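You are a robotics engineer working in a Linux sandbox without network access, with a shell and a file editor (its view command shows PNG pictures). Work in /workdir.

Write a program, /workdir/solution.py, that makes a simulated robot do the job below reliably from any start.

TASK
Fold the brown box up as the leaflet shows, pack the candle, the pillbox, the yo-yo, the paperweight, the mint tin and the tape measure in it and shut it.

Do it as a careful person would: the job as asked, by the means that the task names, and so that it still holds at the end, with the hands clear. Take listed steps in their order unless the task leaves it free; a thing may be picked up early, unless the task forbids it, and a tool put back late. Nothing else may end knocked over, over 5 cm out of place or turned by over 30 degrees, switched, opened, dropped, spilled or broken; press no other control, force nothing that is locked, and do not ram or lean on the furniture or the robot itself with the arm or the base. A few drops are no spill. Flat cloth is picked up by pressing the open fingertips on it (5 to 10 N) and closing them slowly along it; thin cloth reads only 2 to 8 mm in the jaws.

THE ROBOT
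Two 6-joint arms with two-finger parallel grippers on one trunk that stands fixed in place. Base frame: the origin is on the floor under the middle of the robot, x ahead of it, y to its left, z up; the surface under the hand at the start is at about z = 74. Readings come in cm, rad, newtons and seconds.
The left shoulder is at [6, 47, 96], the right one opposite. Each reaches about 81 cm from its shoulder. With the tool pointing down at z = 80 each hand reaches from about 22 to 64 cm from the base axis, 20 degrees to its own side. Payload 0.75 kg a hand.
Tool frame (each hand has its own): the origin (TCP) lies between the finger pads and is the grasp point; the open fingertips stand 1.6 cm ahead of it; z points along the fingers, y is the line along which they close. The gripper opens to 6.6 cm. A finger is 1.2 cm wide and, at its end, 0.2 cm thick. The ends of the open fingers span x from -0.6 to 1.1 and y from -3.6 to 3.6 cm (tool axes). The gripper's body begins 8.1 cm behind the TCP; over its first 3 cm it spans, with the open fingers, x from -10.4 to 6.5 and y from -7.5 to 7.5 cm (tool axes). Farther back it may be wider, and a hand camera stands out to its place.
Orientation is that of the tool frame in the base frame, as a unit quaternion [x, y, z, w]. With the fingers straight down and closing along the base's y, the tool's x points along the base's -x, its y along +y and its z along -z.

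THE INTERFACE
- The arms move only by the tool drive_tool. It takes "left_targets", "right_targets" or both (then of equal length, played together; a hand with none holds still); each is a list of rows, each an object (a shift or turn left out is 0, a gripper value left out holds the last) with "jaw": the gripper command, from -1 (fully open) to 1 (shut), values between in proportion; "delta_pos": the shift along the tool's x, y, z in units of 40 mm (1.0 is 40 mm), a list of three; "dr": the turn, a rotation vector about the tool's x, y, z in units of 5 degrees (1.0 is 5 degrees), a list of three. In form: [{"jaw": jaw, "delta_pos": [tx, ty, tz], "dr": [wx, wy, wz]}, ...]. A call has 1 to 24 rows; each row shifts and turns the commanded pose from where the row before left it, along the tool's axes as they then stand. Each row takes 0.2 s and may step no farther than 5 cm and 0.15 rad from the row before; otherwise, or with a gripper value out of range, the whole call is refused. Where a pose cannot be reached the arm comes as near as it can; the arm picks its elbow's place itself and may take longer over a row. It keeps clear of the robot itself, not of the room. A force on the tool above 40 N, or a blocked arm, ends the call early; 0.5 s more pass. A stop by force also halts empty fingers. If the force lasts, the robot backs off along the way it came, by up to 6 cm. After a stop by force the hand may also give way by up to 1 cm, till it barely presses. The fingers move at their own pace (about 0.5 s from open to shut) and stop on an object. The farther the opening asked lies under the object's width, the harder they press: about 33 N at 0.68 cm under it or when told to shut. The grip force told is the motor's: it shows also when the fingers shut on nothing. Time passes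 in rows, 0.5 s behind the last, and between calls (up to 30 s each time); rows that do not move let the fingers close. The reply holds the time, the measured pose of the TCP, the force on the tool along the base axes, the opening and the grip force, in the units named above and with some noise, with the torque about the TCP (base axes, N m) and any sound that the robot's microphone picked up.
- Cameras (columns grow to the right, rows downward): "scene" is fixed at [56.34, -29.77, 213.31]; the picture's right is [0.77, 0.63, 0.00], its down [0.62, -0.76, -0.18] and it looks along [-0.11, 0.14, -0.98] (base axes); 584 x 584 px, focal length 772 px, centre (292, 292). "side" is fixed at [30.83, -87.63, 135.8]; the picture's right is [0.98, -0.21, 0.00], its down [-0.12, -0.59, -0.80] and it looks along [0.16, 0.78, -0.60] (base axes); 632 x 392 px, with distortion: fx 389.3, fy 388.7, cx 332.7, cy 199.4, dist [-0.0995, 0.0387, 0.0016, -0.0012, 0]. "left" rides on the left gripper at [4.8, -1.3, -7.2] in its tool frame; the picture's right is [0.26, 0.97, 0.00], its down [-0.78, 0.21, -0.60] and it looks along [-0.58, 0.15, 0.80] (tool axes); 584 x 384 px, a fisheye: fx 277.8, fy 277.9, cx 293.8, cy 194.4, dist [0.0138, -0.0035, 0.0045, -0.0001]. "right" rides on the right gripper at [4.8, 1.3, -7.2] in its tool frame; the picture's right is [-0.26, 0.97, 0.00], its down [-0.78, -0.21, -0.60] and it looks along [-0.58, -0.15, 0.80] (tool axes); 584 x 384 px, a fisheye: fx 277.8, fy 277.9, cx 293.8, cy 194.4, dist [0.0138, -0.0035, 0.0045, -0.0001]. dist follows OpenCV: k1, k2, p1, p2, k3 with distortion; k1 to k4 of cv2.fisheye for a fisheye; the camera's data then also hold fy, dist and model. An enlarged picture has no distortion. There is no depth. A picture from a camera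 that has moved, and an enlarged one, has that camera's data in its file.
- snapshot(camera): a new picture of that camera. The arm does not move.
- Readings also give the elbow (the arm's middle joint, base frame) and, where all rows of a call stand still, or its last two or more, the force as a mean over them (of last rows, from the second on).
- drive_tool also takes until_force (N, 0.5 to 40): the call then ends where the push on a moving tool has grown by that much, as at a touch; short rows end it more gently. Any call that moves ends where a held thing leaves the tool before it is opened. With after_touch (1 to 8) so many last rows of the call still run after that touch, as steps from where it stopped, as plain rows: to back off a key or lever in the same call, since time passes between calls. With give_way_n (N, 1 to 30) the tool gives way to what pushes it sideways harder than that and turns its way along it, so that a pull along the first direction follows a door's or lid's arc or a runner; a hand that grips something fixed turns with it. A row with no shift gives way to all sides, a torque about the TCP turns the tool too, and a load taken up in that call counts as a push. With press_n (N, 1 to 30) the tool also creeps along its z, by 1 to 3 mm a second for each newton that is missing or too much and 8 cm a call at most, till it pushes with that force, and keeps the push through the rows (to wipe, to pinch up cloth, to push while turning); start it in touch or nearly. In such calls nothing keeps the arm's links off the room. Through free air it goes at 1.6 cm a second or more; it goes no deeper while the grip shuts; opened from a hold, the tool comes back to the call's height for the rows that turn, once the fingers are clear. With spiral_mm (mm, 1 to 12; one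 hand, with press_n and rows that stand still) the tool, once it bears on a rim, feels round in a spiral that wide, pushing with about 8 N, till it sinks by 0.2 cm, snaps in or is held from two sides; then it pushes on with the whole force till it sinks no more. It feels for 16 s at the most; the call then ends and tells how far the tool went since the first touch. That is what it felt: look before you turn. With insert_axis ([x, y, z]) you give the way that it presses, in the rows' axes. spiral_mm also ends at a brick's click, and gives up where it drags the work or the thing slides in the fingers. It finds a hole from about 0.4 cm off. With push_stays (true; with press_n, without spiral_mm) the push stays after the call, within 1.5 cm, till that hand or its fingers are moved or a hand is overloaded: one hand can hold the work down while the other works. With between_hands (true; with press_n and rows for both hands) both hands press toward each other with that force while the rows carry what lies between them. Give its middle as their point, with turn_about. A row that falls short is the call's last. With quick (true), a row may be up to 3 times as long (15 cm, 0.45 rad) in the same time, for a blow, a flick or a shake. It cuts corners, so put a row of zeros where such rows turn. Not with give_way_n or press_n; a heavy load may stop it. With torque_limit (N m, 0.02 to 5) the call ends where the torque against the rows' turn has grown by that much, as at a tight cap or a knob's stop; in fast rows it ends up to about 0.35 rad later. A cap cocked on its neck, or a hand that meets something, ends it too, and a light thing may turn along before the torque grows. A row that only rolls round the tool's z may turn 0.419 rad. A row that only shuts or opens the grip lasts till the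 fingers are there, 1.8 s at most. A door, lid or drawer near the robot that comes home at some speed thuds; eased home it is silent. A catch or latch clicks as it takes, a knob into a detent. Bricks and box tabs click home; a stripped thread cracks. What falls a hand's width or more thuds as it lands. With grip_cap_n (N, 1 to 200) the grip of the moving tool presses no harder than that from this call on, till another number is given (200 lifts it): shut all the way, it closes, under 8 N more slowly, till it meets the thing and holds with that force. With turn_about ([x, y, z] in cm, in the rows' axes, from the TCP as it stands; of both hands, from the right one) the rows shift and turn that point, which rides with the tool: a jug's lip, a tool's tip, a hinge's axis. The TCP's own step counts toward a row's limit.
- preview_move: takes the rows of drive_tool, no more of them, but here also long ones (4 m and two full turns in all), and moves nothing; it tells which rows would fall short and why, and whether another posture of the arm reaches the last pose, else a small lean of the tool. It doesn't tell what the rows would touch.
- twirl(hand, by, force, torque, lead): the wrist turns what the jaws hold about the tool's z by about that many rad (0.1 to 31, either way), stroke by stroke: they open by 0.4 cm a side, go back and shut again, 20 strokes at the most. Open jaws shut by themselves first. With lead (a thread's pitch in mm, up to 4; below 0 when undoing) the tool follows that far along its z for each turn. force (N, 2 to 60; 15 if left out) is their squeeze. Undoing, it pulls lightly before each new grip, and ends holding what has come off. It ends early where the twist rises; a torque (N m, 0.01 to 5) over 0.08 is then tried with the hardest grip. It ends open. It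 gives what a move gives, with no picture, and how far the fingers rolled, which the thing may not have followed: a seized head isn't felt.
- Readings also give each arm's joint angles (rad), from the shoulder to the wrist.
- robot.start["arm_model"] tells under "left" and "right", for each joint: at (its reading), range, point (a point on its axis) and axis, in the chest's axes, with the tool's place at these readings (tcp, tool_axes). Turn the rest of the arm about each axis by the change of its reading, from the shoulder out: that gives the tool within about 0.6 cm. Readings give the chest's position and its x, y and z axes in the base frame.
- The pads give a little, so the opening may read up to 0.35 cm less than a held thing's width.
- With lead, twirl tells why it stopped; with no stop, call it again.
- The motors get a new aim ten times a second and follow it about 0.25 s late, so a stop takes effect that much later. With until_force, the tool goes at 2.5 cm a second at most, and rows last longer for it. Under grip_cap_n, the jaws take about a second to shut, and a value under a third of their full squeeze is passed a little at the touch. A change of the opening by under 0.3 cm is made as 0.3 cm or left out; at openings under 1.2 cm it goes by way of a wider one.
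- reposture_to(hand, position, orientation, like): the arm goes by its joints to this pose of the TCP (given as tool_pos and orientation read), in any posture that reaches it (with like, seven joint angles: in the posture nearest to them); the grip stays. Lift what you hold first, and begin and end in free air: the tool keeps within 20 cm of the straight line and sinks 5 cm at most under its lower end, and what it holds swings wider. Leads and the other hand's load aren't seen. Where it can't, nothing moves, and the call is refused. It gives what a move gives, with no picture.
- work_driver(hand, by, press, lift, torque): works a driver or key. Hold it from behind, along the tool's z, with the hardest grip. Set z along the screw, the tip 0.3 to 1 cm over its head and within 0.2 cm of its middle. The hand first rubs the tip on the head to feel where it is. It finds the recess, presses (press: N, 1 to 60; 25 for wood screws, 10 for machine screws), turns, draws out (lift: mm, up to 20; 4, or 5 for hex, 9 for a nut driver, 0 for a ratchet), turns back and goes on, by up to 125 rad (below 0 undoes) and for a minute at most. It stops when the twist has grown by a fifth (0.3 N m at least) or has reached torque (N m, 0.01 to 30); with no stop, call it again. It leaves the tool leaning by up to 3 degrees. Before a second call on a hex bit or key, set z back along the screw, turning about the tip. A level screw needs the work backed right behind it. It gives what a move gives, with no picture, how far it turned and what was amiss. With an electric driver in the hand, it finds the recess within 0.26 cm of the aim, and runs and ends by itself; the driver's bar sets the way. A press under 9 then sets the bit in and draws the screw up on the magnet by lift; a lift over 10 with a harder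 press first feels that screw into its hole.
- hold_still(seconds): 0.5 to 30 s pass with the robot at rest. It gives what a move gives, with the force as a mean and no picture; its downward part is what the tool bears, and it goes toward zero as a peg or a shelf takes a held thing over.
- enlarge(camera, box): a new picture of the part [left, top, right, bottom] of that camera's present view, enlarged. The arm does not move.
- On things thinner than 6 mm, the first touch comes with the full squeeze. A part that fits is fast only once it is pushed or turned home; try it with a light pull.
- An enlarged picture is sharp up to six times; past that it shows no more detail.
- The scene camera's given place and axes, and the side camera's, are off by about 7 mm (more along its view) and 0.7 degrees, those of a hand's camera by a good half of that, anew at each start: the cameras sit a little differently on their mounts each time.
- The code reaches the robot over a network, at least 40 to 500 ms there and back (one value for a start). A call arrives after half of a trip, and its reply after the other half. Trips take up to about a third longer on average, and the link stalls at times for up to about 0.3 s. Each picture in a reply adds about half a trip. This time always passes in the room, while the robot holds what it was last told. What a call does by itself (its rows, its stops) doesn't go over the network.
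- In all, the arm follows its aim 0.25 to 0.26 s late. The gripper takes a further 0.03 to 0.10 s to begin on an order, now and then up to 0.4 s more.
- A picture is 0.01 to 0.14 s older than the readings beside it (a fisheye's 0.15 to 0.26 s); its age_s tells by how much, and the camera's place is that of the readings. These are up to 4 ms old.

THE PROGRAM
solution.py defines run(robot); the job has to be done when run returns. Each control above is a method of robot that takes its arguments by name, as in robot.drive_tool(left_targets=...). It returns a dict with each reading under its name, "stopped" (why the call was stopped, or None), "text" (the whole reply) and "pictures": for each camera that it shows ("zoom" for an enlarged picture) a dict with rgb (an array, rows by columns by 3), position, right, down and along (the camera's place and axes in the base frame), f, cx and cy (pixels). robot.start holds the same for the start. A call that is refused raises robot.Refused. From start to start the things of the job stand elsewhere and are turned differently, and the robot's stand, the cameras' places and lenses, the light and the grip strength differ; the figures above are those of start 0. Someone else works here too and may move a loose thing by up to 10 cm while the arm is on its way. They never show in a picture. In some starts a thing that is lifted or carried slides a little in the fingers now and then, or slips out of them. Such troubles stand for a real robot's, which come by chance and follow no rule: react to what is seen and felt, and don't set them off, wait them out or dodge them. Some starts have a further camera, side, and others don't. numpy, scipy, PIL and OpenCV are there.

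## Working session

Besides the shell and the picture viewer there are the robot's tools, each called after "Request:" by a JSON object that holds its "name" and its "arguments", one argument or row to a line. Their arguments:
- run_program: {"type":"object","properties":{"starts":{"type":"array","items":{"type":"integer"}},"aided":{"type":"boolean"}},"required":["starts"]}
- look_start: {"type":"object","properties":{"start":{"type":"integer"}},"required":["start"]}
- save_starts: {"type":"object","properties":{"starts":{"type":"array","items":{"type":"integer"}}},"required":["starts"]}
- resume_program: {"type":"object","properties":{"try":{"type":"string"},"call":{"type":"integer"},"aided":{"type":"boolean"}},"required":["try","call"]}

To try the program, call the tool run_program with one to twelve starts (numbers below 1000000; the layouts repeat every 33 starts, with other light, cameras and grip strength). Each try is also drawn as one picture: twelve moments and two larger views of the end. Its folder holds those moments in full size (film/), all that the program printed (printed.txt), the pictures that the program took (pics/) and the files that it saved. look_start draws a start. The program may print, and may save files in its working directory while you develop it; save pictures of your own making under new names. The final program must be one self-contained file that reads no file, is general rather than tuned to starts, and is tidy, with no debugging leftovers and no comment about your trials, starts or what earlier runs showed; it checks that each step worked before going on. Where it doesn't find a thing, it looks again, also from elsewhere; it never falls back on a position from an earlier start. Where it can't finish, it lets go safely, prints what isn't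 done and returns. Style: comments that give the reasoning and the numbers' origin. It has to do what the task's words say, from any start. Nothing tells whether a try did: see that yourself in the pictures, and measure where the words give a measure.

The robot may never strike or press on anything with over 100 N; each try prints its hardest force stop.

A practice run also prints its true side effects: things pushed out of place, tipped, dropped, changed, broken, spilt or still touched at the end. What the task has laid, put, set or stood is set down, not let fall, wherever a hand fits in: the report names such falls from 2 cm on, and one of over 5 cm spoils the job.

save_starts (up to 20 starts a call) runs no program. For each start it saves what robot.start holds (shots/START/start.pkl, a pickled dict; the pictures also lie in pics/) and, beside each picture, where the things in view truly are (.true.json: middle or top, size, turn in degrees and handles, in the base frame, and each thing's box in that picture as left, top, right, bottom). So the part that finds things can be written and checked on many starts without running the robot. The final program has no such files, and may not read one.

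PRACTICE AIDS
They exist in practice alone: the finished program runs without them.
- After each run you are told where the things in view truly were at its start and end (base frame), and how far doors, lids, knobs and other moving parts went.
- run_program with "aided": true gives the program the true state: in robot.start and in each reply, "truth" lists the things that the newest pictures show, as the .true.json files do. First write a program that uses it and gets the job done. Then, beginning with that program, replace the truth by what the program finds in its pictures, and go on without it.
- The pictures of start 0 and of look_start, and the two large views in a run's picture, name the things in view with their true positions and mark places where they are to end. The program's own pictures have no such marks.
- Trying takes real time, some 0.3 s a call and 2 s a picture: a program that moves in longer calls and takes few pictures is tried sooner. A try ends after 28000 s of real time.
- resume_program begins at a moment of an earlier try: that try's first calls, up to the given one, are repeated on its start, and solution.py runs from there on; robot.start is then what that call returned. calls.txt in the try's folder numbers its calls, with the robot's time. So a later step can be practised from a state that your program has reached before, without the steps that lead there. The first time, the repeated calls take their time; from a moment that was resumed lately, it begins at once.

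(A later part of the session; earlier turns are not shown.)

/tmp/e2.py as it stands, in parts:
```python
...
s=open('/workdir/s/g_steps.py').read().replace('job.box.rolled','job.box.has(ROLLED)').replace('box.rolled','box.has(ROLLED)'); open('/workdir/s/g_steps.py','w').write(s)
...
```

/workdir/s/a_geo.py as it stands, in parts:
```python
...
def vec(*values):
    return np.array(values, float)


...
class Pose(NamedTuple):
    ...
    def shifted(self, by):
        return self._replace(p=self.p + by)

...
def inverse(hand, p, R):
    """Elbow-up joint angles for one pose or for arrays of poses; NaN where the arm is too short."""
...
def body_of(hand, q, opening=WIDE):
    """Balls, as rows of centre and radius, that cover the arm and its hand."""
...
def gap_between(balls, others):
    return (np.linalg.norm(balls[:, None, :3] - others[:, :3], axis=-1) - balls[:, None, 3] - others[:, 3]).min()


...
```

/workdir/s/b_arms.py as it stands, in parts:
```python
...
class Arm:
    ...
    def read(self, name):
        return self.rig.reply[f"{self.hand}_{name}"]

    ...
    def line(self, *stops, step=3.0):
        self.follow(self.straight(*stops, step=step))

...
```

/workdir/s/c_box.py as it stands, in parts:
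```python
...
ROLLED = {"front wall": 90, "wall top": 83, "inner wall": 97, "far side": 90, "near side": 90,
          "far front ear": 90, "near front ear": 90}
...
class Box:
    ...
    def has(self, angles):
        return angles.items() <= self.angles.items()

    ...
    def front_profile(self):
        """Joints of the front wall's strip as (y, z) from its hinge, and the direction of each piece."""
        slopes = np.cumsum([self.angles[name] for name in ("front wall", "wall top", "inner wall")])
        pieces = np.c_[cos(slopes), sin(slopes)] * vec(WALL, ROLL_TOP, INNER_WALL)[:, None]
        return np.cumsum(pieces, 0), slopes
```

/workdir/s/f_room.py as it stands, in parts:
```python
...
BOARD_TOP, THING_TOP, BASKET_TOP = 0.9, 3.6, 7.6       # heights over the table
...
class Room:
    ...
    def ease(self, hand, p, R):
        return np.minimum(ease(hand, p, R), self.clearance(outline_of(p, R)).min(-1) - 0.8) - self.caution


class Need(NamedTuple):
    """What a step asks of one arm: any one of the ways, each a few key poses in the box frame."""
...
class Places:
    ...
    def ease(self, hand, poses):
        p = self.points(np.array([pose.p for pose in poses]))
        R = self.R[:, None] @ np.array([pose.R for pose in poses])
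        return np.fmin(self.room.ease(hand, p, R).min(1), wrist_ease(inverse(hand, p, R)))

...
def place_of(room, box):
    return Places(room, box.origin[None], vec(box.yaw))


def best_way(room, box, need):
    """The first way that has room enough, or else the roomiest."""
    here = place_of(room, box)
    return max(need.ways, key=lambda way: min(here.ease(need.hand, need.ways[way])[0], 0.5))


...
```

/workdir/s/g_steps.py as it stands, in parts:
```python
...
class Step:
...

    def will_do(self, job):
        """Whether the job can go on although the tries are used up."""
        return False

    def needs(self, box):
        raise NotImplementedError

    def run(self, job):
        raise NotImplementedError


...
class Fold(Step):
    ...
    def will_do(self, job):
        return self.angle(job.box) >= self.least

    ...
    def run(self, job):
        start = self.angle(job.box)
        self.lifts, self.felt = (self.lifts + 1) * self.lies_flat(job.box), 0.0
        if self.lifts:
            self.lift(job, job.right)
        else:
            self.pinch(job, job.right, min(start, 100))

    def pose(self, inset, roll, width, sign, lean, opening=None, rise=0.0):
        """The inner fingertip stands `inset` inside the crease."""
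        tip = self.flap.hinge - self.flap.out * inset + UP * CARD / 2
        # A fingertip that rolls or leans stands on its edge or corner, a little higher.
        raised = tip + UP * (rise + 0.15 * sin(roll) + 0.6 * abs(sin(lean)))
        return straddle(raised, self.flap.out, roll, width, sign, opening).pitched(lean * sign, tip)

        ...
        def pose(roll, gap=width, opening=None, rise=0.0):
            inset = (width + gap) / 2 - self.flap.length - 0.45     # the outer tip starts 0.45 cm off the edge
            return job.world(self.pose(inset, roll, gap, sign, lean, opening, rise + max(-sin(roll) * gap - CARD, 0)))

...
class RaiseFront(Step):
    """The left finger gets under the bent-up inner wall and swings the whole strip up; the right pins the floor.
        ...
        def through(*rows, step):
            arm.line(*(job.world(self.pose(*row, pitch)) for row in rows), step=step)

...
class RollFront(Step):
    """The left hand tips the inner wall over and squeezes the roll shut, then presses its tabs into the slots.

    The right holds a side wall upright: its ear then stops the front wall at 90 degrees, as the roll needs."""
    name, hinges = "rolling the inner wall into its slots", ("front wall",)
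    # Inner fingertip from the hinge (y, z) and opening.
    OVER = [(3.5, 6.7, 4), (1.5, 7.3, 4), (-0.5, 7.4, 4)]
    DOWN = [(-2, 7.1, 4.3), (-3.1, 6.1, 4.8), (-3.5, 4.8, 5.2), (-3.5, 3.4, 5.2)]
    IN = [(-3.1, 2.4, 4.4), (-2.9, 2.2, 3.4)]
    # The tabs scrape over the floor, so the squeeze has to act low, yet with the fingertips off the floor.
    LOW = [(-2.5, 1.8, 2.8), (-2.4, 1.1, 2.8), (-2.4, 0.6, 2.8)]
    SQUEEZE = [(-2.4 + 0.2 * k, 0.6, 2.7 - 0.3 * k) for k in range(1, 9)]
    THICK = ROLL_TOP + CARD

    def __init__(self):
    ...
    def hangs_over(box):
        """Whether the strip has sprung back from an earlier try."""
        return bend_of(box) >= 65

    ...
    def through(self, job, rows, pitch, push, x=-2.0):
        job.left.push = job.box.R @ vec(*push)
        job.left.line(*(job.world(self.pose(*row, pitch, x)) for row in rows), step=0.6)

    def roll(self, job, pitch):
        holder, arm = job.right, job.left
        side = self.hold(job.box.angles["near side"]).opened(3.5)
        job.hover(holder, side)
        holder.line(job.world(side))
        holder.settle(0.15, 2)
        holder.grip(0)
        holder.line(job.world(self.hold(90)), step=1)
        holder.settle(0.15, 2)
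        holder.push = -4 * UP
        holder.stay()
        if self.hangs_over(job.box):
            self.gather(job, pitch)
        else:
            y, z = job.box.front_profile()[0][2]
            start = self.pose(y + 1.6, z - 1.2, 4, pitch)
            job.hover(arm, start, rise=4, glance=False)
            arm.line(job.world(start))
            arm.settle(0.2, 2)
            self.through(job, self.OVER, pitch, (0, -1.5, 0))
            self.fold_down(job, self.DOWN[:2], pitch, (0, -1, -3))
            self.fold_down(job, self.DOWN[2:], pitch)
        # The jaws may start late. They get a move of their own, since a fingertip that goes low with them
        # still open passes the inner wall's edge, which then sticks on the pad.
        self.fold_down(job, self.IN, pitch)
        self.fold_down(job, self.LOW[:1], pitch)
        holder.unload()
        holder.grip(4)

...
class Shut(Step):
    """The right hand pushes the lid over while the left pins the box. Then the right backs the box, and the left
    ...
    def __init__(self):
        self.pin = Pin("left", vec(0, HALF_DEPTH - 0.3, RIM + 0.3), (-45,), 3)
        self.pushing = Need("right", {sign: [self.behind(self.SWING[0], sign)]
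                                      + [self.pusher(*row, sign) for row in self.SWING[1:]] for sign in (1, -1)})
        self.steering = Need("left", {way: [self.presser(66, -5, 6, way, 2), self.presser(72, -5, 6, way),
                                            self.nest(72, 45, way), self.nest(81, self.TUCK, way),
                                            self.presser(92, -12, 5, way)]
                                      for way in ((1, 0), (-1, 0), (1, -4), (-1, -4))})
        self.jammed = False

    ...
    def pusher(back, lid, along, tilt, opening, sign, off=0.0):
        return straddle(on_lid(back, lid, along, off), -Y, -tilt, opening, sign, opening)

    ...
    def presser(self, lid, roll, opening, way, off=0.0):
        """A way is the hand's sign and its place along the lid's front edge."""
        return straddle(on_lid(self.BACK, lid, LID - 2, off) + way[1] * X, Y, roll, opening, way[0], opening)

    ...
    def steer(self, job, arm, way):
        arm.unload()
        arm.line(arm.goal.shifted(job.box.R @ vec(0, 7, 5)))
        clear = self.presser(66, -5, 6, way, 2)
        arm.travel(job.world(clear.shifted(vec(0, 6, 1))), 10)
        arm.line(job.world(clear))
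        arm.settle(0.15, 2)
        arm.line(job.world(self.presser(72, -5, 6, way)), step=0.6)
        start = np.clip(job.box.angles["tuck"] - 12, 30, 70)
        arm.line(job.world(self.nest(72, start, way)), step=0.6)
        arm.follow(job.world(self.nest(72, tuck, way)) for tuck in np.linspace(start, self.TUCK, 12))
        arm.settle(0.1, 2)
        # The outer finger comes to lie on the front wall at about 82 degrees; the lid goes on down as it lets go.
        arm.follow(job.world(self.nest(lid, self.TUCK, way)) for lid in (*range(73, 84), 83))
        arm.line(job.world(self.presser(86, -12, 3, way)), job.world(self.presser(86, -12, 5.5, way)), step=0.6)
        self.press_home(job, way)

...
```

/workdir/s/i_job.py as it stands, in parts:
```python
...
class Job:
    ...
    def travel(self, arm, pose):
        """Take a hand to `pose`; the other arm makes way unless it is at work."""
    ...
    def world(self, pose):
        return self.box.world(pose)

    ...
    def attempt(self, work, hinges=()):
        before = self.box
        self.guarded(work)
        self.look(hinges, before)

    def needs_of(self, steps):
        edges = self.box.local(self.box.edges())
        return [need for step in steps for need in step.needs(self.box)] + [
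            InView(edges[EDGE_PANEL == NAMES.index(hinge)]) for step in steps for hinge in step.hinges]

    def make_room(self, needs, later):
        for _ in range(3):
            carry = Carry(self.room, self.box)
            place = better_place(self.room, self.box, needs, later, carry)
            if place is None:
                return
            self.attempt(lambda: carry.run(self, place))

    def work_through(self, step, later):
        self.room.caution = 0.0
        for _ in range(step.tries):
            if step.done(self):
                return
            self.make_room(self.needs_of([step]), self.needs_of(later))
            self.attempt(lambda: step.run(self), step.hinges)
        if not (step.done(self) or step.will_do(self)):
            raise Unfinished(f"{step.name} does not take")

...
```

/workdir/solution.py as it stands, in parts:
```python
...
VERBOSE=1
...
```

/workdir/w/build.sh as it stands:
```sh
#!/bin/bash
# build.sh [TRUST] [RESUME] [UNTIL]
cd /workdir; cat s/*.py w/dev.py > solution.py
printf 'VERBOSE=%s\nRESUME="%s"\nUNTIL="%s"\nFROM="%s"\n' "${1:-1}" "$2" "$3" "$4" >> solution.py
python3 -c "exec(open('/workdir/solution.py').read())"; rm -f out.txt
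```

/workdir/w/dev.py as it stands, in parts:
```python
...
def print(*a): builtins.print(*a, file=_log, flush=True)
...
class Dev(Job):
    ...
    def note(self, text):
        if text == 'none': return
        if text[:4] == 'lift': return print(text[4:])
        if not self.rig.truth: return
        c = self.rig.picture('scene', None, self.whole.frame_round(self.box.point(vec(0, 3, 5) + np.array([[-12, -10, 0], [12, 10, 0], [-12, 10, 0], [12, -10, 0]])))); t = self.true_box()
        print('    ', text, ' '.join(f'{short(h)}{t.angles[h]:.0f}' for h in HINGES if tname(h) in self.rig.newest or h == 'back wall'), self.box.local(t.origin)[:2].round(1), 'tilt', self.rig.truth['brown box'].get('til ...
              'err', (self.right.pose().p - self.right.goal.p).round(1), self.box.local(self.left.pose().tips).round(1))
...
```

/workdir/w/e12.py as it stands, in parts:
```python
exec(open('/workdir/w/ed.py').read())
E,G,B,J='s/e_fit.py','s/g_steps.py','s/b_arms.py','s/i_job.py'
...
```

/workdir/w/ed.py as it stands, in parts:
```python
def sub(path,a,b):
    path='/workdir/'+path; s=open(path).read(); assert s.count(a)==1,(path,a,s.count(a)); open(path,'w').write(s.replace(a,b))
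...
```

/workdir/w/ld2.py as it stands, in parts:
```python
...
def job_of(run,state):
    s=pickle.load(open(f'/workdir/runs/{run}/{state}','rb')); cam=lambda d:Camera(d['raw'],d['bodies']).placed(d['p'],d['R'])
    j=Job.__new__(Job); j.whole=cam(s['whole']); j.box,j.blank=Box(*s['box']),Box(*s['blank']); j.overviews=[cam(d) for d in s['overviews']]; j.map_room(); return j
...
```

```bash
cd /workdir; sed -n 1,227p s/a_geo.py
```

```text
"""Fold a roll-end mailer box from its flat blank, pack six things in it and shut it.

Lengths are in cm, forces in N, angles in degrees unless they are joint angles or named as radians.

The job follows the leaflet: side walls, ears, front wall, inner wall into its slots, lid wings and tuck,
back wall; then the things go in and the lid is shut. Every step runs in a loop of look, check, act, so a
step that did not take, or a thing that was moved, is simply met again from what the pictures show.

Two facts shape all the folding. The creases are stiffer than the blank is heavy, so a flap only folds
while something holds the card beside its crease. And a crease springs back to about 0.55 of the angle it
was bent to, less 5 degrees, so a flap that has to stand upright is first bent nearly double.
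"""
import contextlib
import copy
import re
from typing import NamedTuple, Optional

import cv2
import numpy as np
from scipy.optimize import least_squares
from scipy.spatial import cKDTree
from scipy.spatial.transform import Rotation

# ------------------------------------------------------------------------------------------------ geometry

X, Y, UP = np.eye(3)
TABLE = 74.0    # height of the table top in the base frame
TIP = 1.75      # from the TCP to where the fingertips bear on a surface
WIDE = 6.6      # the gripper's full opening


def vec(*values):
    return np.array(values, float)


def unit(v):
    return v / np.linalg.norm(v, axis=-1, keepdims=True)


def sin(degrees):
    return np.sin(np.radians(degrees))


def cos(degrees):
    return np.cos(np.radians(degrees))


def spin(rotation_vector):
    return Rotation.from_rotvec(rotation_vector).as_matrix()


def rotation_vector(matrix):
    return Rotation.from_matrix(matrix).as_rotvec()


def turn(axis, degrees):
    """Rotation matrix, or a stack of them for an array of angles."""
    return spin(np.multiply.outer(np.radians(degrees), axis))


class Pose(NamedTuple):
    """Place and axes of the tool, with the opening to ask for there (None keeps the last)."""
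    p: np.ndarray
    R: np.ndarray
    opening: Optional[float] = None

    def shifted(self, by):
        return self._replace(p=self.p + by)

    def turned(self, rotation, about):
        return self._replace(p=about + rotation @ (self.p - about), R=rotation @ self.R)

    def pitched(self, degrees, about):
        """Leant about the closing line, which leaves the pads' planes as they are."""
        return self.turned(turn(self.R[:, 1], degrees), about)

    def opened(self, opening):
        return self._replace(opening=opening)

    @property
    def tips(self):
        """The point midway between the fingertips."""
        return self.p + self.R[:, 2] * TIP


def hand_at(tips, along, across, opening=None):
    """The pose whose fingers point `along`, close along `across` and end either side of `tips`."""
    return Pose(tips - along * TIP, np.c_[np.cross(across, along), across, along], opening)


def straddle(tip, out, roll, width, sign, opening=None):
    """One fingertip on `tip`, the other `width` away in the direction `out` raised by `roll`.

    `sign` picks between the two hand orientations that do this."""
    across = out * cos(roll) + UP * sin(roll)
    return hand_at(tip + across * width / 2, out * sin(roll) - UP * cos(roll), sign * across, opening)


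def straddle_outer(tip, out, roll, width, sign, opening=None):
    """As `straddle`, but `tip` is the place of the outer fingertip."""
    return straddle(tip - (out * cos(roll) + UP * sin(roll)) * width, out, roll, width, sign, opening)


# ----------------------------------------------------------------------------------------------- arm model
# Link lengths and joint ranges are those of robot.start["arm_model"]; the arms mirror each other.

SIDE = {"right": 1, "left": -1}
UPPER_ARM, FOREARM, HAND = vec(6, 0, 30), 30.0, 19.97
JOINT_RANGE = np.array([[-3.05, 3.05], [-1.81, 1.22], [0.04, 3.1], [-3.05, 3.05], [-1.83, 2.19],
                        [-3.05, 3.05]])
# Radians that each joint yields per N m; the drives are soft enough to press by aiming past a surface.
SOFTNESS = vec(6, 2.5, 2.5, 10, 14, 40) / 1000
# Radians that each joint hangs below its aim when the upper arm, the forearm or the hand stands out level.
DROOP = np.array([[0, 0, 0], [12.7, 12.3, 1.75], [0, 4.8, 0.7], [0, 0, 4.6], [0, 0, 4.6], [0, 0, 0]]) / 1000
# Radians by which friction leaves each joint short of its aim; the shoulder's share grows with its load.
DEAD_BAND, DEAD_BAND_PER_SAG = vec(2.2, 3, 6.5, 1.9, 3.4, 2.6) / 1000, vec(0, 0.54, 0, 0, 0, 0)
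# Points on the hand's outline in tool axes: fingers, finger rail, hand camera and the larger camera housing.
HAND_OUTLINE = np.array([(x, s * y, z) for s in (1, -1) for x, y, z in (
    (0.3, 3.5, 1.6), (0, 4.8, -1.4), (0, 5.4, -2.8), (0, 6, -4.4), (2.5, 7.5, -7.3), (-2.5, 7.5, -7.3),
    (6.2, 2, -6.6), (-10.7, 2.5, -9))])


def shoulder(hand):
    return vec(6, -47 * SIDE[hand], 96)


def linkage(hand, q):
    """Tool place and axes at these joint angles, with a point on each joint's axis and its direction."""
    mirror = SIDE[hand]
    p, R, points, axes = shoulder(hand), np.eye(3), [], []
    links = (0 * UP, UPPER_ARM, FOREARM * UP, 0 * UP, 0 * UP, HAND * UP)
    for angle, axis, link in zip(q, (mirror * UP, Y, Y, mirror * UP, Y, mirror * UP), links):
        points.append(p)
        axes.append(R @ axis)
        R = R @ spin(axis * angle)
        p = p + R @ link
    return p, R, np.array(points), np.array(axes)


def forward(hand, q):
    return Pose(*linkage(hand, q)[:2])


def inverse(hand, p, R):
    """Elbow-up joint angles for one pose or for arrays of poses; NaN where the arm is too short."""
    wrist = p - R[..., 2] * HAND - shoulder(hand)
    out = np.hypot(wrist[..., 0], wrist[..., 1])
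    upper, kink = np.linalg.norm(UPPER_ARM), np.arctan2(UPPER_ARM[0], UPPER_ARM[2])
    with np.errstate(invalid="ignore"):
        elbow = np.arccos((out ** 2 + wrist[..., 2] ** 2 - upper ** 2 - FOREARM ** 2) / (2 * upper * FOREARM))
    heading = np.arctan2(wrist[..., 1], wrist[..., 0])
    lift = np.arctan2(out, wrist[..., 2]) - np.arctan2(FOREARM * np.sin(elbow), upper + FOREARM * np.cos(elbow))
    ch, sh, cp, sp = np.cos(heading), np.sin(heading), np.cos(lift + elbow), np.sin(lift + elbow)
    forearm = np.stack([np.stack([ch * cp, sh * cp, -sp], -1), np.stack([-sh, ch, 0 * ch], -1),
                        np.stack([ch * sp, sh * sp, cp], -1)], -2)
    M, mirror = forearm @ R, SIDE[hand]
    return np.stack([mirror * heading, lift - kink, elbow + kink, mirror * np.arctan2(M[..., 1, 2], M[..., 0, 2]),
                     np.arccos(np.clip(M[..., 2, 2], -1, 1)),
                     mirror * np.arctan2(M[..., 2, 1], -M[..., 2, 0])], -1)


def body_of(hand, q, opening=WIDE):
    """Balls, as rows of centre and radius, that cover the arm and its hand."""
    p, R, points, _ = linkage(hand, q)
    links = [(*(a + (b - a) * k), 6.0) for a, b in ((points[1], points[2]), (points[2], points[4]))
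             for k in np.linspace(0, 1, 7)]
    fingers = [(0.3, s * (opening / 2 + 0.27 * k), TIP - k, 0.9 + 0.3 * k) for s in (1, -1)
               for k in (0, 1, 2.2, 3.6, 5.2)]
    balls = np.array(fingers + [(0, 5, -9, 4), (0, -5, -9, 4), (0, 0, -13, 7), (-7.5, 0, -12, 5), (5, 0, -8, 2.5)])
    return np.r_[links, np.c_[p + balls[:, :3] @ R.T, balls[:, 3]]]


def hidden_by(balls, eye, points):
    """Which of the points the balls hide from the eye."""
    centres, radii = balls[:, :3] - eye, balls[:, 3]
    squares = (centres ** 2).sum(1)
    along = unit(points - eye) @ centres.T
    return ((along > 0) & (squares - along ** 2 < radii ** 2) & (squares > (radii + 2) ** 2)).any(-1)


def gap_between(balls, others):
    return (np.linalg.norm(balls[:, None, :3] - others[:, :3], axis=-1) - balls[:, None, 3] - others[:, 3]).min()


def outline_of(p, R):
    return p[..., None, :] + HAND_OUTLINE @ np.swapaxes(R, -1, -2)


def ease(hand, p, R):
    """How much room, roughly in cm, the arm has to spare at these poses; below 0 it cannot work there.

    It keeps off the stretched elbow, the straight wrist, the joints' ends (the shoulder needs some travel
    left to press with) and the robot's own platform, which the robot refuses to come nearer than x = 18."""
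    q = inverse(hand, p, R)
    stretch = 60.0 - np.linalg.norm(p - R[..., 2] * HAND - shoulder(hand), axis=-1)
    body = outline_of(p, R)
    platform = (body[..., 0] - np.where(body[..., 2] < 86, 19.3, 16)).min(-1)
    joints = np.minimum.reduce([(1.15 - q[..., 1]) * 25, (q[..., 4] - 0.27) * 12, (2.1 - q[..., 4]) * 12,
                                (2.9 - abs(q[..., 3])) * 12, (2.95 - abs(q[..., 5])) * 12])
    return np.fmin(np.minimum(stretch, platform), joints)


def wrist_ease(q):
    """As `ease`, for how near the wrist comes to straight between poses; it would have to spin round there."""
    bend = q[..., 4] * np.exp(1j * q[..., 3])
    way = np.roll(bend, -1, -1) - bend
    way[..., -1] = 0
    share = np.clip(-(bend * way.conj()).real / (abs(way) ** 2 + 1e-9), 0, 1)
    return (abs(bend + share * way).min(-1) - 0.27) * 12


def reaches(hand, poses, spare=0.0):
    return ease(hand, np.array([k.p for k in poses]), np.array([k.R for k in poses])).min() >= spare


def eased(hand, pose, about=None, spare=0.0):
    """The pose leant toward the shoulder, about the fingertips, just as far as it takes to reach it."""
    axis = unit(np.cross(pose.p - shoulder(hand), UP))
    leant = [pose.turned(turn(axis, k), pose.tips if about is None else about) for k in range(45)]
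    room = ease(hand, np.array([k.p for k in leant]), np.array([k.R for k in leant]))
    return leant[np.argmax(np.minimum(room, spare))]


def sag_of(hand, q):
    """How far the arm's own weight turns each joint from its aim."""
    _, R, points, axes = linkage(hand, q)
    return np.cross(axes, DROOP @ unit(np.array([points[2] - points[1], points[4] - points[2], R[:, 2]]))) @ -UP
```

```bash
cd /workdir; cat s/f_room.py; for r in runs/119_* runs/111_* runs/104_* runs/102_* runs/098_* runs/090_*; do echo "$r: $(sed -n '/raising the front wall/,/folding the .* wing/p' $r/out.txt | grep "look\|STEP\|Stopped" | sed 's/look [0-9]* t[0-9]* \[.*\] -*[0-9]*//; s/STEP [0-9]* \(....\).*/\1/; s/ [a-z][a-z]*[0-9][0-9]*//g' | tr '\n' '|' | sed 's/  */ /g' | cut -c1-150)"; done
```

```text
# ------------------------------------------------------------------------------------------ the table's map

CARD_WARMTH = 0.46      # how much warmer card is than the grey table, under any light
BOARD_TOP, THING_TOP, BASKET_TOP = 0.9, 3.6, 7.6       # heights over the table


def neutral_of(view, seen):
    """Warmth and lightness of the table, the commonest bright and colourless surface in a view."""
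    warm, light = warmth(view)[seen], lightness(view)[seen]
    plain = (abs(warm) < 0.25) & (light > np.percentile(light, 35))
    counts, edges = np.histogram(warm[plain], 25, (-0.25, 0.25))
    common = plain & (abs(warm - edges[counts.argmax()] - 0.01) < 0.03)
    return np.median(warm[common]), np.median(light[common])


def find_box(camera, box, turns):
    """Slide the box's silhouette over the card-coloured parts of the table, turned by each of `turns`."""
    grid = Grid((0, -90), (90, 45), 0.5)
    view, seen = grid.view(camera, TABLE), ~camera.misses(grid.points(TABLE))
    neutral, table_light = neutral_of(view, seen)
    card = np.clip((warmth(view) - neutral) / CARD_WARMTH * 2 - 1, -1, 1)
    card[~seen | ((card < 0) & (lightness(view) < table_light - 0.7))] = 0      # the robot hides what lies there
    patch = Grid(box.origin[:2] - 40, box.origin[:2] + 40.1, grid.cell)
    shape = box.cast(camera.p, unit(patch.points(TABLE) - camera.p))[1] >= 0
    rim = morph(shape, cv2.MORPH_DILATE, 4) & ~shape
    # The rim weighs as much as the shape, so a stretch of wooden floor scores nothing.
    template = (shape / shape.sum() - rim / rim.sum()).astype(np.float32)
    best = (-np.inf,)
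    for angle in turns:
        turned = cv2.warpAffine(template, cv2.getRotationMatrix2D((80, 80), -float(angle), 1), (161, 161))
        score = cv2.filter2D(card.astype(np.float32), -1, turned, borderType=cv2.BORDER_CONSTANT)
        cell = np.unravel_index(score.argmax(), score.shape)
        best = max(best, (score[cell], *grid.xy[cell], angle))
    score, x, y, angle = best
    return box.moved((x, y, TABLE), (box.yaw + angle + 180) % 360 - 180), score


def parts_of(mask):
    """The connected parts of a mask, largest first."""
    count, labels, stats, _ = cv2.connectedComponentsWithStats(mask.astype(np.uint8))
    return [labels == k for k in sorted(range(1, count), key=lambda k: -stats[k, cv2.CC_STAT_AREA])]


def filled(shape, corners):
    return cv2.fillPoly(np.zeros(shape, np.uint8), [np.round(corners).astype(np.int32)], 1) > 0


def points_of(mask):
    return cv2.findNonZero(mask.astype(np.uint8))


class Room:
    """Where the table ends and how high the things on it stand."""
    LEVELS = vec(0, 1.6, 4.2, 6.2, 8.3, 11, 15, 20)

    def __init__(self, cameras, blank):
        """The pictures differ in where the arms stand; the brightest of them shows each spot."""
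        self.caution = 0.0      # room that is asked on top, after a move was refused
        grid = self.grid = Grid((5, -85), (90, 65), 0.4)
        views = np.array([grid.view(camera, TABLE) for camera in cameras])
        behind = np.array([camera.misses(grid.points(TABLE)) for camera in cameras])
        brightest = (np.array([blur(lightness(view), 2) for view in views]) - 9 * behind).argmax(0)
        view, seen = np.take_along_axis(views, brightest[None, ..., None], 0)[0], ~behind.all(0)
        self.in_view = -grid.distance_to(cameras[0].shows(cameras[0].project(grid.points(TABLE))))
        self.neutral, self.light = neutral_of(view, seen)
        warm, light = blur(warmth(view), 1) - self.neutral, lightness(view) - self.light
        on_blank = morph(panel_under(blank.local(grid.points(TABLE))[..., :2]) >= 0, cv2.MORPH_DILATE, 5)

        # The board is dark blue throughout, unlike the shaded folds of a light blue cloth.
        blue = [part for part in parts_of(morph(seen & (warm < -0.25), cv2.MORPH_CLOSE, 1))
                if np.percentile(light[part], 90) < -0.12]
        board = filled(seen.shape, cv2.boxPoints(cv2.minAreaRect(points_of(blue[0])))) if blue else seen & False
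        self.off_board = grid.distance_to(board)
        open_ground = morph(seen, cv2.MORPH_ERODE, 2) & ~on_blank & (self.off_board > 1.5)

        # The table's near edge is the line that best parts its grey from the wooden floor and the robot's stand.
        near = open_ground & (abs(grid.xy[..., 1]) < 45) & (grid.xy[..., 0] < 55)
        votes, lines = np.where((abs(warm) < 0.12) & (light > -0.45), 1, -1)[near], []
        for heading in range(-70, 71, 2):
            inward = vec(cos(heading), sin(heading))
            below, marks = np.histogram(grid.xy[near] @ inward, np.arange(0, 40, grid.cell), weights=votes)
            lines.append((np.cumsum(below).min() + votes[grid.xy[near] @ inward < 0].sum(),
                          marks[np.cumsum(below).argmin() + 1], *inward))
        self.edge = vec(*min(lines)[1:])
        in_reach = (abs(grid.xy - (48, -5)) < (22, 55)).all(-1) & (self.in_view > 0) & (self.support(grid.xy) > 2)
        self.hidden = grid.points(TABLE)[in_reach & ~seen][::12]

        # Leaflet and baskets are cream-coloured, a little warmer than the table even where that is shaded.
        standing = open_ground & (abs(warm) > 0.055) & (self.support(grid.xy) > 2)
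        self.height = np.select([self.off_board < -1.8, board], [THING_TOP, BOARD_TOP], 0.0)
        brown = morph(warm > 0.2, cv2.MORPH_OPEN, 2)
        for part in parts_of(morph(morph(standing, cv2.MORPH_OPEN, 1), cv2.MORPH_CLOSE, 2)):
            if part.sum() * grid.cell ** 2 > 25:
                part = filled(part.shape, cv2.convexHull(points_of(part)))
                if len(parts_of(part & brown)) > 4:
                    # The leaflet, known by its many drawings, leans back: it rises by 1.3 cm a cm at most.
                    self.height[part] = (1 + 1.3 * grid.cell * np.cumsum(part, axis=1))[part]
                else:
                    self.height[morph(part, cv2.MORPH_DILATE, 3)] = BASKET_TOP
        self.clear = np.array([grid.distance_to(self.height > max(level - 0.6, 0)) for level in self.LEVELS])

    def support(self, points):
        """How far inside the table's edge the points lie."""
        return points[..., :2] @ self.edge[1:] - self.edge[0]

    def clearance(self, points):
        """Level distance from each point to the nearest thing that stands as high."""
        level = np.clip(np.searchsorted(self.LEVELS, points[..., 2] - TABLE, "right") - 1, 0, None)
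        cells = np.clip(np.round(self.grid.cells(points)), 0, vec(*self.height.shape[::-1]) - 1).astype(int)
        return self.clear[level, cells[..., 1], cells[..., 0]]

    def ease(self, hand, p, R):
        return np.minimum(ease(hand, p, R), self.clearance(outline_of(p, R)).min(-1) - 0.8) - self.caution


class Need(NamedTuple):
    """What a step asks of one arm: any one of the ways, each a few key poses in the box frame."""
    hand: str
    ways: dict

    def room_at(self, places):
        return np.max([places.ease(self.hand, poses) for poses in self.ways.values()], 0)


class InView(NamedTuple):
    """What a step asks of the scene camera: to see most of these points of the box frame."""
    points: np.ndarray

    def room_at(self, places):
        """A lack counts for little, since a good view is not worth a cramped arm."""
        inside = places.room.grid.look_up(places.room.in_view, places.points(self.points))
        return np.maximum(np.median(inside, 1) - 1.5, -0.4)


class Places:
    """Many places for the box, judged all at once."""

    def __init__(self, room, origins, yaws):
        self.room, self.origins, self.yaws = room, origins, yaws
        self.R = turn(UP, yaws)

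    def points(self, local):
        return self.origins[:, None] + local @ np.swapaxes(self.R, 1, 2)

    def only(self, chosen):
        return Places(self.room, self.origins[chosen], self.yaws[chosen])

    def footing(self, box):
        """Room round the box; its floor and side walls have to lie on the table."""
        clear = self.room.clearance(self.points(box.local(box.edges()[::4]))).min(1) - 0.6
        reach = HALF_WIDTH + (4.2 if box.angles["near side"] < 50 else 0)
        feet = [(-reach, 0, 0)] + [(-9, y, 0) for y in (-8, 8)] + [(-7, -26, 0)]
        return np.minimum(clear, self.room.support(self.points(np.array(feet))).min(1))

    def ease(self, hand, poses):
        p = self.points(np.array([pose.p for pose in poses]))
        R = self.R[:, None] @ np.array([pose.R for pose in poses])
        return np.fmin(self.room.ease(hand, p, R).min(1), wrist_ease(inverse(hand, p, R)))

    def suit(self, needs):
        return np.min([np.full(len(self.yaws), 9.0)] + [need.room_at(self) for need in needs], 0)


def place_of(room, box):
    return Places(room, box.origin[None], vec(box.yaw))


def best_way(room, box, need):
    """The first way that has room enough, or else the roomiest."""
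    here = place_of(room, box)
    return max(need.ways, key=lambda way: min(here.ease(need.hand, need.ways[way])[0], 0.5))


def better_place(room, box, needs, later, carry):
    """Where to move the box for `needs`, with an eye on `later`; None if it is as well off where it is."""
    here = place_of(room, box)
    now = min(here.suit(needs)[0], here.footing(box)[0] + 1)
    if now >= 0:
        return None
    yaws = np.arange(-60, 36, 4.0) if carry.turns else box.yaw
    x, y, yaw = (k.ravel() for k in np.meshgrid(np.arange(26, 50.0), np.arange(-38, -4.0), yaws))
    places = Places(room, np.c_[x, y, np.full_like(x, TABLE)], yaw)
    least = min(here.footing(box)[0], 0.3) - 0.3
    for share in (1, 0.75, 0.5, 0.25):      # the way there has to be as free as the place itself
        on_the_way = Places(room, box.origin + (places.origins - box.origin) * share,
                            box.yaw + (places.yaws - box.yaw) * share)
        places = places.only(on_the_way.footing(box) >= least)
        if not len(places.yaws):
            return None
    suit = np.minimum(places.suit(needs + [carry.need]), places.footing(box) + 1)
    trip = np.linalg.norm(places.origins - box.origin, axis=1) + abs(places.yaws - box.yaw) / 4
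    best = np.argmax(np.minimum(suit, 1.5) + 0.3 * np.clip(places.suit(later), -4, 1) - 0.02 * trip)
    return box.moved(places.origins[best], places.yaws[best]) if suit[best] > now + 0.3 else None
runs/119_start174: rais| F30 T36|roll| F26| F90|fold|
runs/119_start175: rais| F32 T30|roll| T26| F90|fold|
runs/119_start177: rais| | F34 T26|roll| T22| | F90|fold|
runs/119_start178: rais| F46 T12|roll| F42| F90|fold|
runs/119_start179: rais| T20| F36|roll|Stopped (the force on the tool passed its limit at 40 N); looking again.| F90| F90|fold|
runs/119_start180: rais| F48 T0|roll| F40| F10 T26| | F16 T14| T18| F10 T26| F14 T22| F26 T0|
runs/119_start181: rais| F32 T32|roll| T28| F90|fold|
runs/119_start182: rais| F52 T0|roll| | F90|fold|
runs/119_start185: rais| F42|roll| F38 T8| F90|fold|
runs/119_start186: rais| | F36|roll| | F90|fold|
runs/119_start187: rais| | F32 T34|roll| | F90|fold|
runs/119_start188: rais| F46 T12|roll| F42| F90|fold|
runs/111_start161: rais| F48 T12|roll| F42| F90|fold|
runs/111_start162: rais| F32 T32|roll| T26| F90|fold|
runs/111_start163: rais| T19| F34 T26|roll| F90|fold|
runs/111_start164: rais| F30 T36|roll| F26| F90|fold|
runs/111_start165: rais| F32 T36|roll| T26| F90|fold|
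runs/111_start166: rais| F36 T24|roll| F32| F90| |Stopped (the force on the tool passed its limit at 44 N); looking again.| F54 I0| T91| F90|fold|
runs/111_start167: rais| | F38 T26|roll| F90|fold|
runs/111_start169: rais| | F40 T26|roll| | F90|fold|
runs/111_start170: rais| | F32 T30|roll| T26| F90|fold|
runs/111_start171: rais| F44|roll| | F90|fold|
runs/111_start172: rais| | F36 T26|roll| F90|fold|
runs/111_start173: rais| F36 T24|roll| F32| F90|fold|
runs/104_start152: rais| F28 T36|roll| | F90|fold|
runs/104_start153: rais| T22| F40 T12|roll| F36| F90|fold|
runs/104_start154: rais| | F28 T36|roll| T26| F90|fold|
runs/104_start155: rais| F34 T26|roll| F30| F90|fold|
runs/104_start156: rais| F34 T28|roll| F30| F90|fold|
runs/104_start157: rais| F52 T0|roll| F48| F90|fold|
runs/104_start158: rais| | F32 T34|roll| F28| F90|fold|
runs/104_start159: rais| F30 T36|roll| F26| F90|fold|
runs/104_start160: rais| F32 T34|roll| T29| F90|fold|
runs/104_start176: rais| | F32 T34|roll| T30| F90|fold|
runs/104_start183: rais| | F28 T38|roll| F35 T24| F90|fold|
runs/104_start184: rais| | F36 T26|roll| | F90|fold|
runs/102_start131: rais| T18| F32 T30|roll|Stopped (a pose is out of the left arm's reach); looking again.| F90| F90|fold|
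runs/102_start133: rais| F36 T26|roll| F32| F90|fold|
runs/102_start137: rais| F30 T34|roll| T29| F90|fold|
runs/102_start138: rais| F42|roll| T8| F90|fold|
runs/102_start139: rais| T17| F30 T36|roll| | F90|fold|
runs/102_start141: rais| F34 T26|roll| F30| F90|fold|
runs/102_start143: rais| F50|roll| F42| F90|fold|
runs/102_start144: rais| | F30 T36|roll| F26| F90|fold|
runs/102_start146: rais| F36 T30|roll| T26| F90|fold|
runs/102_start147: rais| | F36 T24|roll| F32| F90|fold|
runs/102_start150: rais| | F32 T34|roll| T29| F90|fold|
runs/102_start151: rais| | F32 T34|roll| |Stopped (a pose is out of the left arm's reach); looking again.| F44 T6|Stopped (a pose is out of the left arm's reach); lookin
runs/098_start101: rais| F30 T36|roll| F26| F90|fold|
runs/098_start103: rais| F54 T0|roll| F48| F90|fold|
runs/098_start107: rais| F48 T0|roll| F42| F90|fold|
runs/098_start109: rais| F32 T30|roll| | F90|fold|
runs/098_start112: rais| F30 T36|roll| F26| F90|fold|
runs/098_start115: rais| F36 T26|roll| F32| F90|fold|
runs/098_start116: rais| | F32 T34|roll| F90|fold|
runs/098_start120: rais| F32 T34|roll| T29| F90|fold|
runs/098_start123: 
runs/098_start130: 
runs/098_start32: rais| T16| F32 T30|roll| F90|fold|
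runs/098_start99: rais| F36 T26|roll| T21| F90|fold|
runs/090_start20: rais| F36 T22|roll| | F90|fold|
runs/090_start21: rais| F30 T34|roll| T30| F90|fold|
runs/090_start22: rais| F32 T30|roll| T26| F90|fold|
runs/090_start23: rais| F40|roll| F36| F90|fold|
runs/090_start24: rais| | F32 T32|roll| F54 T94 I4|Stopped (the fingertips found nothing to press on); looking again.| F30 T64 I0| |Stopped (the fingertips found nothin
runs/090_start25: rais| T19| F32 T34|roll| F90|fold|
runs/090_start26: rais| | F30 T36|roll| | F90|fold|
runs/090_start27: rais| F30 T36|roll| T30| F90|fold|
runs/090_start28: rais| | F38 T24|roll| F32| F90|fold|
runs/090_start29: rais| F34 T34|roll| T26| F90|fold|
runs/090_start30: rais| F36 T26|roll| F30| F90|fold|
runs/090_start31: rais| F30 T40|roll| F26| F90|fold|
```

```bash
cd /workdir; cp -r s w/s_bak21a; cat w/ed.py; grep -n "^class Pack" -A12 s/h_pack.py; python - <<'E'
exec(open('/workdir/w/ed.py').read())
g='/workdir/s/g_steps.py'; j='/workdir/s/i_job.py'
sub(g,'''    def needs(self, box):
        raise NotImplementedError
''','''    def due(self, box):
        """The step itself, or an earlier one that has come undone."""
        return self

    def needs(self, box):
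        raise NotImplementedError
''')
sub(g,'''    name, hinges = "rolling the inner wall into its slots", ("front wall",)
''','''    name, hinges = "rolling the inner wall into its slots", ("front wall",)
    tries = 6
''')
sub(g,'''    def will_do(self, job):
        return job.box.has(ROLLED)

''','''    def will_do(self, job):
        return job.box.has(ROLLED)

    def due(self, box):
        """The fingertip has to get under the strip's edge while the other finger stays over the board's things."""
        return self if self.hangs_over(box) or box.front_profile()[0][2, 1] > THING_TOP + 1.6 else RaiseFront()

''')
sub(g,'''            y, z = job.box.front_profile()[0][2]
            start = self.pose(y + 1.6, z - 1.2, 4, pitch)
''','''            # The edge's height is known to about 1 cm, so the fingertip rises only when it is well under it.
            y, z = job.box.front_profile()[0][2]
            under = max(z - 1.5, THING_TOP + 0.1)
            start = self.pose(y + 1.8, under, 4, pitch)
''')
sub(g,'''            self.through(job, self.OVER, pitch, (0, -1.5, 0))
''','''            self.through(job, [(y - 0.8, under, 4)] + self.OVER, pitch, (0, -1.5, 0))
''')
sub(g,'''        self.steering = Need("left", {way: [self.presser(66, -5, 6, way, 2), self.presser(72, -5, 6, way),
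''','''        self.steering = Need("left", {way: [self.presser(50, -5, 6, way, 2), self.presser(72, -5, 6, way),
''')
sub(g,'''        clear = self.presser(66, -5, 6, way, 2)
        arm.travel(job.world(clear.shifted(vec(0, 6, 1))), 10)
        arm.line(job.world(clear))
''','''        # The right hand holds the lid close to its hinge, where 1 cm makes 11 degrees. So the left comes in high,
        # and goes down along the lid's arc.
        clear = self.presser(50, -5, 6, way, 2)
        arm.travel(job.world(clear.shifted(vec(0, 9, 0))), 10)
        arm.line(job.world(clear))
        arm.line(*(job.world(self.presser(lid, -5, 6, way, 2)) for lid in (58, 66)), step=1)
''')
sub(j,'''            self.make_room(self.needs_of([step]), self.needs_of(later))
            self.attempt(lambda: step.run(self), step.hinges)
''','''            due = step.due(self.box)
            self.make_room(self.needs_of([due]), self.needs_of(later))
            self.attempt(lambda: due.run(self), due.hinges)
''')
E
cat >> w/dev.py <<'E'
_steer = Shut.steer
def steer(self, job, arm, way):
    if VERBOSE > 1: job.note('swung')
    _steer(self, job, arm, way)
Shut.steer = steer
E
w/build.sh 3 "119_start185/state_1089.pkl" "" ""; ls runs/119_start185/state*
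```

```text
def sub(path,a,b):
    path='/workdir/'+path; s=open(path).read(); assert s.count(a)==1,(path,a,s.count(a)); open(path,'w').write(s.replace(a,b))
def cut(path,a,b,new):
    path='/workdir/'+path; s=open(path).read(); assert s.count(a)==1,(a,s.count(a)); i=s.index(a); j=s.index(b,i) if b else len(s); open(path,'w').write(s[:i]+new+s[j:])
318:class Pack(Step):
319-    """Each try looks for the things anew and makes one move."""
320-    tries = 32
321-    SQUEEZE = 15        # several times what the heaviest thing needs, and harmless to the tin
322-
323-    def __init__(self):
324-        self.waiting, self.loose = list(KINDS), True
325-        self.set_in, self.unseen = set(), []
326-        self.shunned = {kind.name: [] for kind in KINDS}
327-        self.failures = {kind.name: 0 for kind in KINDS}
328-        stop = vec(-2, HALF_DEPTH + 6.5, 0)
329-        self.wants = [Need("right", {k: [grip_on(vec(*kind.cell, CARD), k, 0) for kind in KINDS] for k in (90, -90)}),
330-                      Need("right", {k: [grip_on(stop, k, 0)] for k in (0, 90, 180, 270)}),
runs/119_start185/state_1022.pkl
runs/119_start185/state_1037.pkl
runs/119_start185/state_1060.pkl
runs/119_start185/state_1086.pkl
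runs/119_start185/state_1089.pkl
runs/119_start185/state_186.pkl
runs/119_start185/state_308.pkl
runs/119_start185/state_330.pkl
runs/119_start185/state_351.pkl
runs/119_start185/state_372.pkl
runs/119_start185/state_406.pkl
runs/119_start185/state_434.pkl
runs/119_start185/state_456.pkl
runs/119_start185/state_514.pkl
runs/119_start185/state_579.pkl
runs/119_start185/state_637.pkl
runs/119_start185/state_697.pkl
runs/119_start185/state_728.pkl
runs/119_start185/state_749.pkl
runs/119_start185/state_762.pkl
runs/119_start185/state_77.pkl
runs/119_start185/state_786.pkl
runs/119_start185/state_812.pkl
runs/119_start185/state_833.pkl
runs/119_start185/state_859.pkl
runs/119_start185/state_882.pkl
runs/119_start185/state_903.pkl
runs/119_start185/state_928.pkl
runs/119_start185/state_950.pkl
runs/119_start185/state_974.pkl
runs/119_start185/state_996.pklTraceback (most recent call last):
  File "<stdin>", line 3, in <module>
  File "<string>", line 2, in sub
FileNotFoundError: [Errno 2] No such file or directory: '/workdir//workdir/s/g_steps.py'
```

```bash
cd /workdir; python - <<'E'
exec(open('/workdir/w/ed.py').read())
g='s/g_steps.py'; j='s/i_job.py'
sub(g,'''    def needs(self, box):
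        raise NotImplementedError
''','''    def due(self, box):
        """The step itself, or an earlier one that has come undone."""
        return self

    def needs(self, box):
        raise NotImplementedError
''')
sub(g,'''    name, hinges = "rolling the inner wall into its slots", ("front wall",)
''','''    name, hinges = "rolling the inner wall into its slots", ("front wall",)
    tries = 6
''')
sub(g,'''    def will_do(self, job):
        return job.box.has(ROLLED)

''','''    def will_do(self, job):
        return job.box.has(ROLLED)

    def due(self, box):
        """The fingertip has to get under the strip's edge while the other finger stays over the board's things."""
        return self if self.hangs_over(box) or box.front_profile()[0][2, 1] > THING_TOP + 1.6 else RaiseFront()

''')
sub(g,'''            y, z = job.box.front_profile()[0][2]
            start = self.pose(y + 1.6, z - 1.2, 4, pitch)
''','''            # The edge's height is known to about 1 cm, so the fingertip rises only when it is well under it.
            y, z = job.box.front_profile()[0][2]
            under = max(z - 1.5, THING_TOP + 0.1)
            start = self.pose(y + 1.8, under, 4, pitch)
''')
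sub(g,'''            self.through(job, self.OVER, pitch, (0, -1.5, 0))
''','''            self.through(job, [(y - 0.8, under, 4)] + self.OVER, pitch, (0, -1.5, 0))
''')
sub(g,'''        self.steering = Need("left", {way: [self.presser(66, -5, 6, way, 2), self.presser(72, -5, 6, way),
''','''        self.steering = Need("left", {way: [self.presser(50, -5, 6, way, 2), self.presser(72, -5, 6, way),
''')
sub(g,'''        clear = self.presser(66, -5, 6, way, 2)
        arm.travel(job.world(clear.shifted(vec(0, 6, 1))), 10)
        arm.line(job.world(clear))
''','''        # The right hand holds the lid close to its hinge, where 1 cm makes 11 degrees. So the left comes in high,
        # and goes down along the lid's arc.
        clear = self.presser(50, -5, 6, way, 2)
        arm.travel(job.world(clear.shifted(vec(0, 9, 0))), 10)
        arm.line(job.world(clear))
        arm.line(*(job.world(self.presser(lid, -5, 6, way, 2)) for lid in (58, 66)), step=1)
''')
sub(j,'''            self.make_room(self.needs_of([step]), self.needs_of(later))
            self.attempt(lambda: step.run(self), step.hinges)
''','''            due = step.due(self.box)
            self.make_room(self.needs_of([due]), self.needs_of(later))
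            self.attempt(lambda: due.run(self), due.hinges)
''')
E
cat > w/t52.py <<'E'
exec(open('/workdir/w/ld2.py').read())
import re
for r in sorted(glob.glob('/workdir/runs/11[19]_start*'))+sorted(glob.glob('/workdir/runs/104_start*')):
    m=re.findall(r'STEP (\d+) shutting',open(r+'/out.txt').read())
    if not m: continue
    j=job_of(r.split('/')[-1],f'state_{m[0]}.pkl'); s=Shut(); here=place_of(j.room,j.box)
    new=[round(float(here.ease('left',p)[0]),1) for p in s.steering.ways.values()]
    old=[round(float(here.ease('left',[s.presser(66,-5,6,w,2)]+p[1:])[0]),1) for w,p in s.steering.ways.items()]
    w=best_way(j.room,j.box,s.steering); sg=best_way(j.room,j.box,s.pushing)
    R=body_of('right',j.rig.solve if 0 else inverse('right',*j.world(s.pusher(*s.SWING[-1],sg))[:2]),6)
    gaps=[round(float(gap_between(R,body_of('left',inverse('left',*j.world(s.presser(k,-5,6,w,2))[:2]),6))),1) for k in (50,66)]
    print(r[-12:],old,new,gaps)
E
python w/t52.py; w/build.sh 3 "119_start185/state_1089.pkl" "" ""
```

```text
111_start161 [-1.8, -1.8, -0.2, -0.2] [-4.8, -4.8, -3.3, -3.3] [nan, 6.1]
111_start162 [1.1, 1.1, 0.3, -0.0] [-1.2, -1.2, 0.1, -0.0] [4.5, 6.1]
111_start163 [-1.5, -1.5, -0.2, -0.2] [-4.6, -4.6, -3.3, -3.3] [nan, 6.1]
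111_start165 [-1.2, -1.2, 0.6, 0.6] [-4.2, -4.2, -2.5, -2.5] [nan, 6.1]
111_start166 [-0.4, -0.4, 0.9, 0.9] [-3.4, -3.4, -2.0, -2.0] [nan, 6.1]
111_start167 [-2.4, -2.4, -0.6, -0.6] [-5.3, -5.3, -3.6, -3.6] [nan, nan]
111_start169 [-3.3, -3.3, -1.6, -1.6] [-6.3, -6.3, -4.6, -4.6] [nan, nan]
111_start170 [-0.5, -0.5, 1.1, 1.1] [-3.5, -3.5, -2.0, -2.0] [nan, 6.1]
111_start171 [1.2, 1.2, 0.4, 0.4] [-1.6, -1.6, -0.2, -0.2] [4.5, 6.1]
111_start172 [-1.9, -1.9, -0.6, -0.6] [-5.0, -5.0, -3.8, -3.8] [nan, nan]
111_start173 [-1.5, -1.5, 0.4, 0.4] [-4.4, -4.4, -2.7, -2.7] [nan, 6.1]
119_start174 [-0.3, -0.3, 0.8, 0.8] [-3.3, -3.3, -1.9, -1.9] [nan, 6.1]
119_start175 [0.4, 0.4, 1.4, 1.4] [-2.6, -2.6, -1.0, -1.0] [nan, 6.1]
119_start177 [-1.7, -1.7, -0.6, -0.6] [-4.8, -4.8, -3.7, -3.7] [nan, 6.1]
119_start178 [0.2, 0.2, 1.3, 1.3] [-2.8, -2.8, -1.2, -1.2] [nan, 6.1]
119_start179 [0.6, 0.6, 1.4, 1.4] [-2.3, -2.3, -0.7, -0.7] [nan, 6.1]
119_start181 [0.7, 0.7, 1.5, 1.5] [-2.3, -2.3, -0.7, -0.7] [nan, 6.1]
119_start182 [-0.7, -0.7, 0.9, 0.9] [-3.7, -3.7, -2.2, -2.2] [nan, 6.1]
119_start185 [-0.4, -0.4, 0.9, 0.9] [-3.4, -3.4, -2.0, -2.0] [nan, 6.1]
119_start186 [-0.6, -0.6, 0.1, 0.1] [-3.7, -3.7, -2.5, -2.5] [nan, 6.1]
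119_start187 [0.5, 0.5, 1.4, 1.4] [-2.4, -2.4, -0.8, -0.8] [nan, 6.1]
119_start188 [-0.5, -0.5, 1.2, 1.2] [-3.5, -3.5, -1.9, -1.9] [nan, 6.1]
104_start152 [-0.2, -0.2, 0.9, 0.9] [-3.2, -3.2, -1.7, -1.7] [nan, 6.1]
104_start153 [-0.6, -0.6, 0.2, 0.2] [-3.7, -3.7, -2.5, -2.5] [nan, 6.1]
104_start154 [0.3, 0.3, 1.4, 1.4] [-2.7, -2.7, -1.0, -1.0] [nan, 6.1]
104_start155 [-0.5, -0.5, 1.2, 1.2] [-3.5, -3.5, -1.9, -1.9] [nan, 6.1]
104_start156 [-1.9, -1.9, -0.4, -0.4] [-5.0, -5.0, -3.5, -3.5] [nan, 6.1]
104_start157 [-0.4, -0.4, 1.1, 1.1] [-3.4, -3.4, -1.9, -1.9] [nan, 6.1]
104_start158 [-1.3, -1.3, -0.4, -0.4] [-4.5, -4.5, -3.4, -3.4] [nan, 6.1]
104_start159 [-0.3, -0.3, 0.9, 0.9] [-3.3, -3.3, -1.8, -1.8] [nan, 6.1]
104_start160 [0.2, 0.2, 1.3, 1.3] [-2.8, -2.8, -1.2, -1.2] [nan, 6.1]
104_start176 [-3.4, -3.4, -2.0, -2.0] [-6.5, -6.5, -5.0, -5.0] [nan, nan]
104_start183 [-7.6, -7.6, -6.0, -6.0] [-10.5, -10.5, -9.0, -9.0] [nan, nan]
104_start184 [-5.1, -5.1, -3.3, -3.3] [-8.0, -8.0, -6.3, -6.3] [nan, nan]
```

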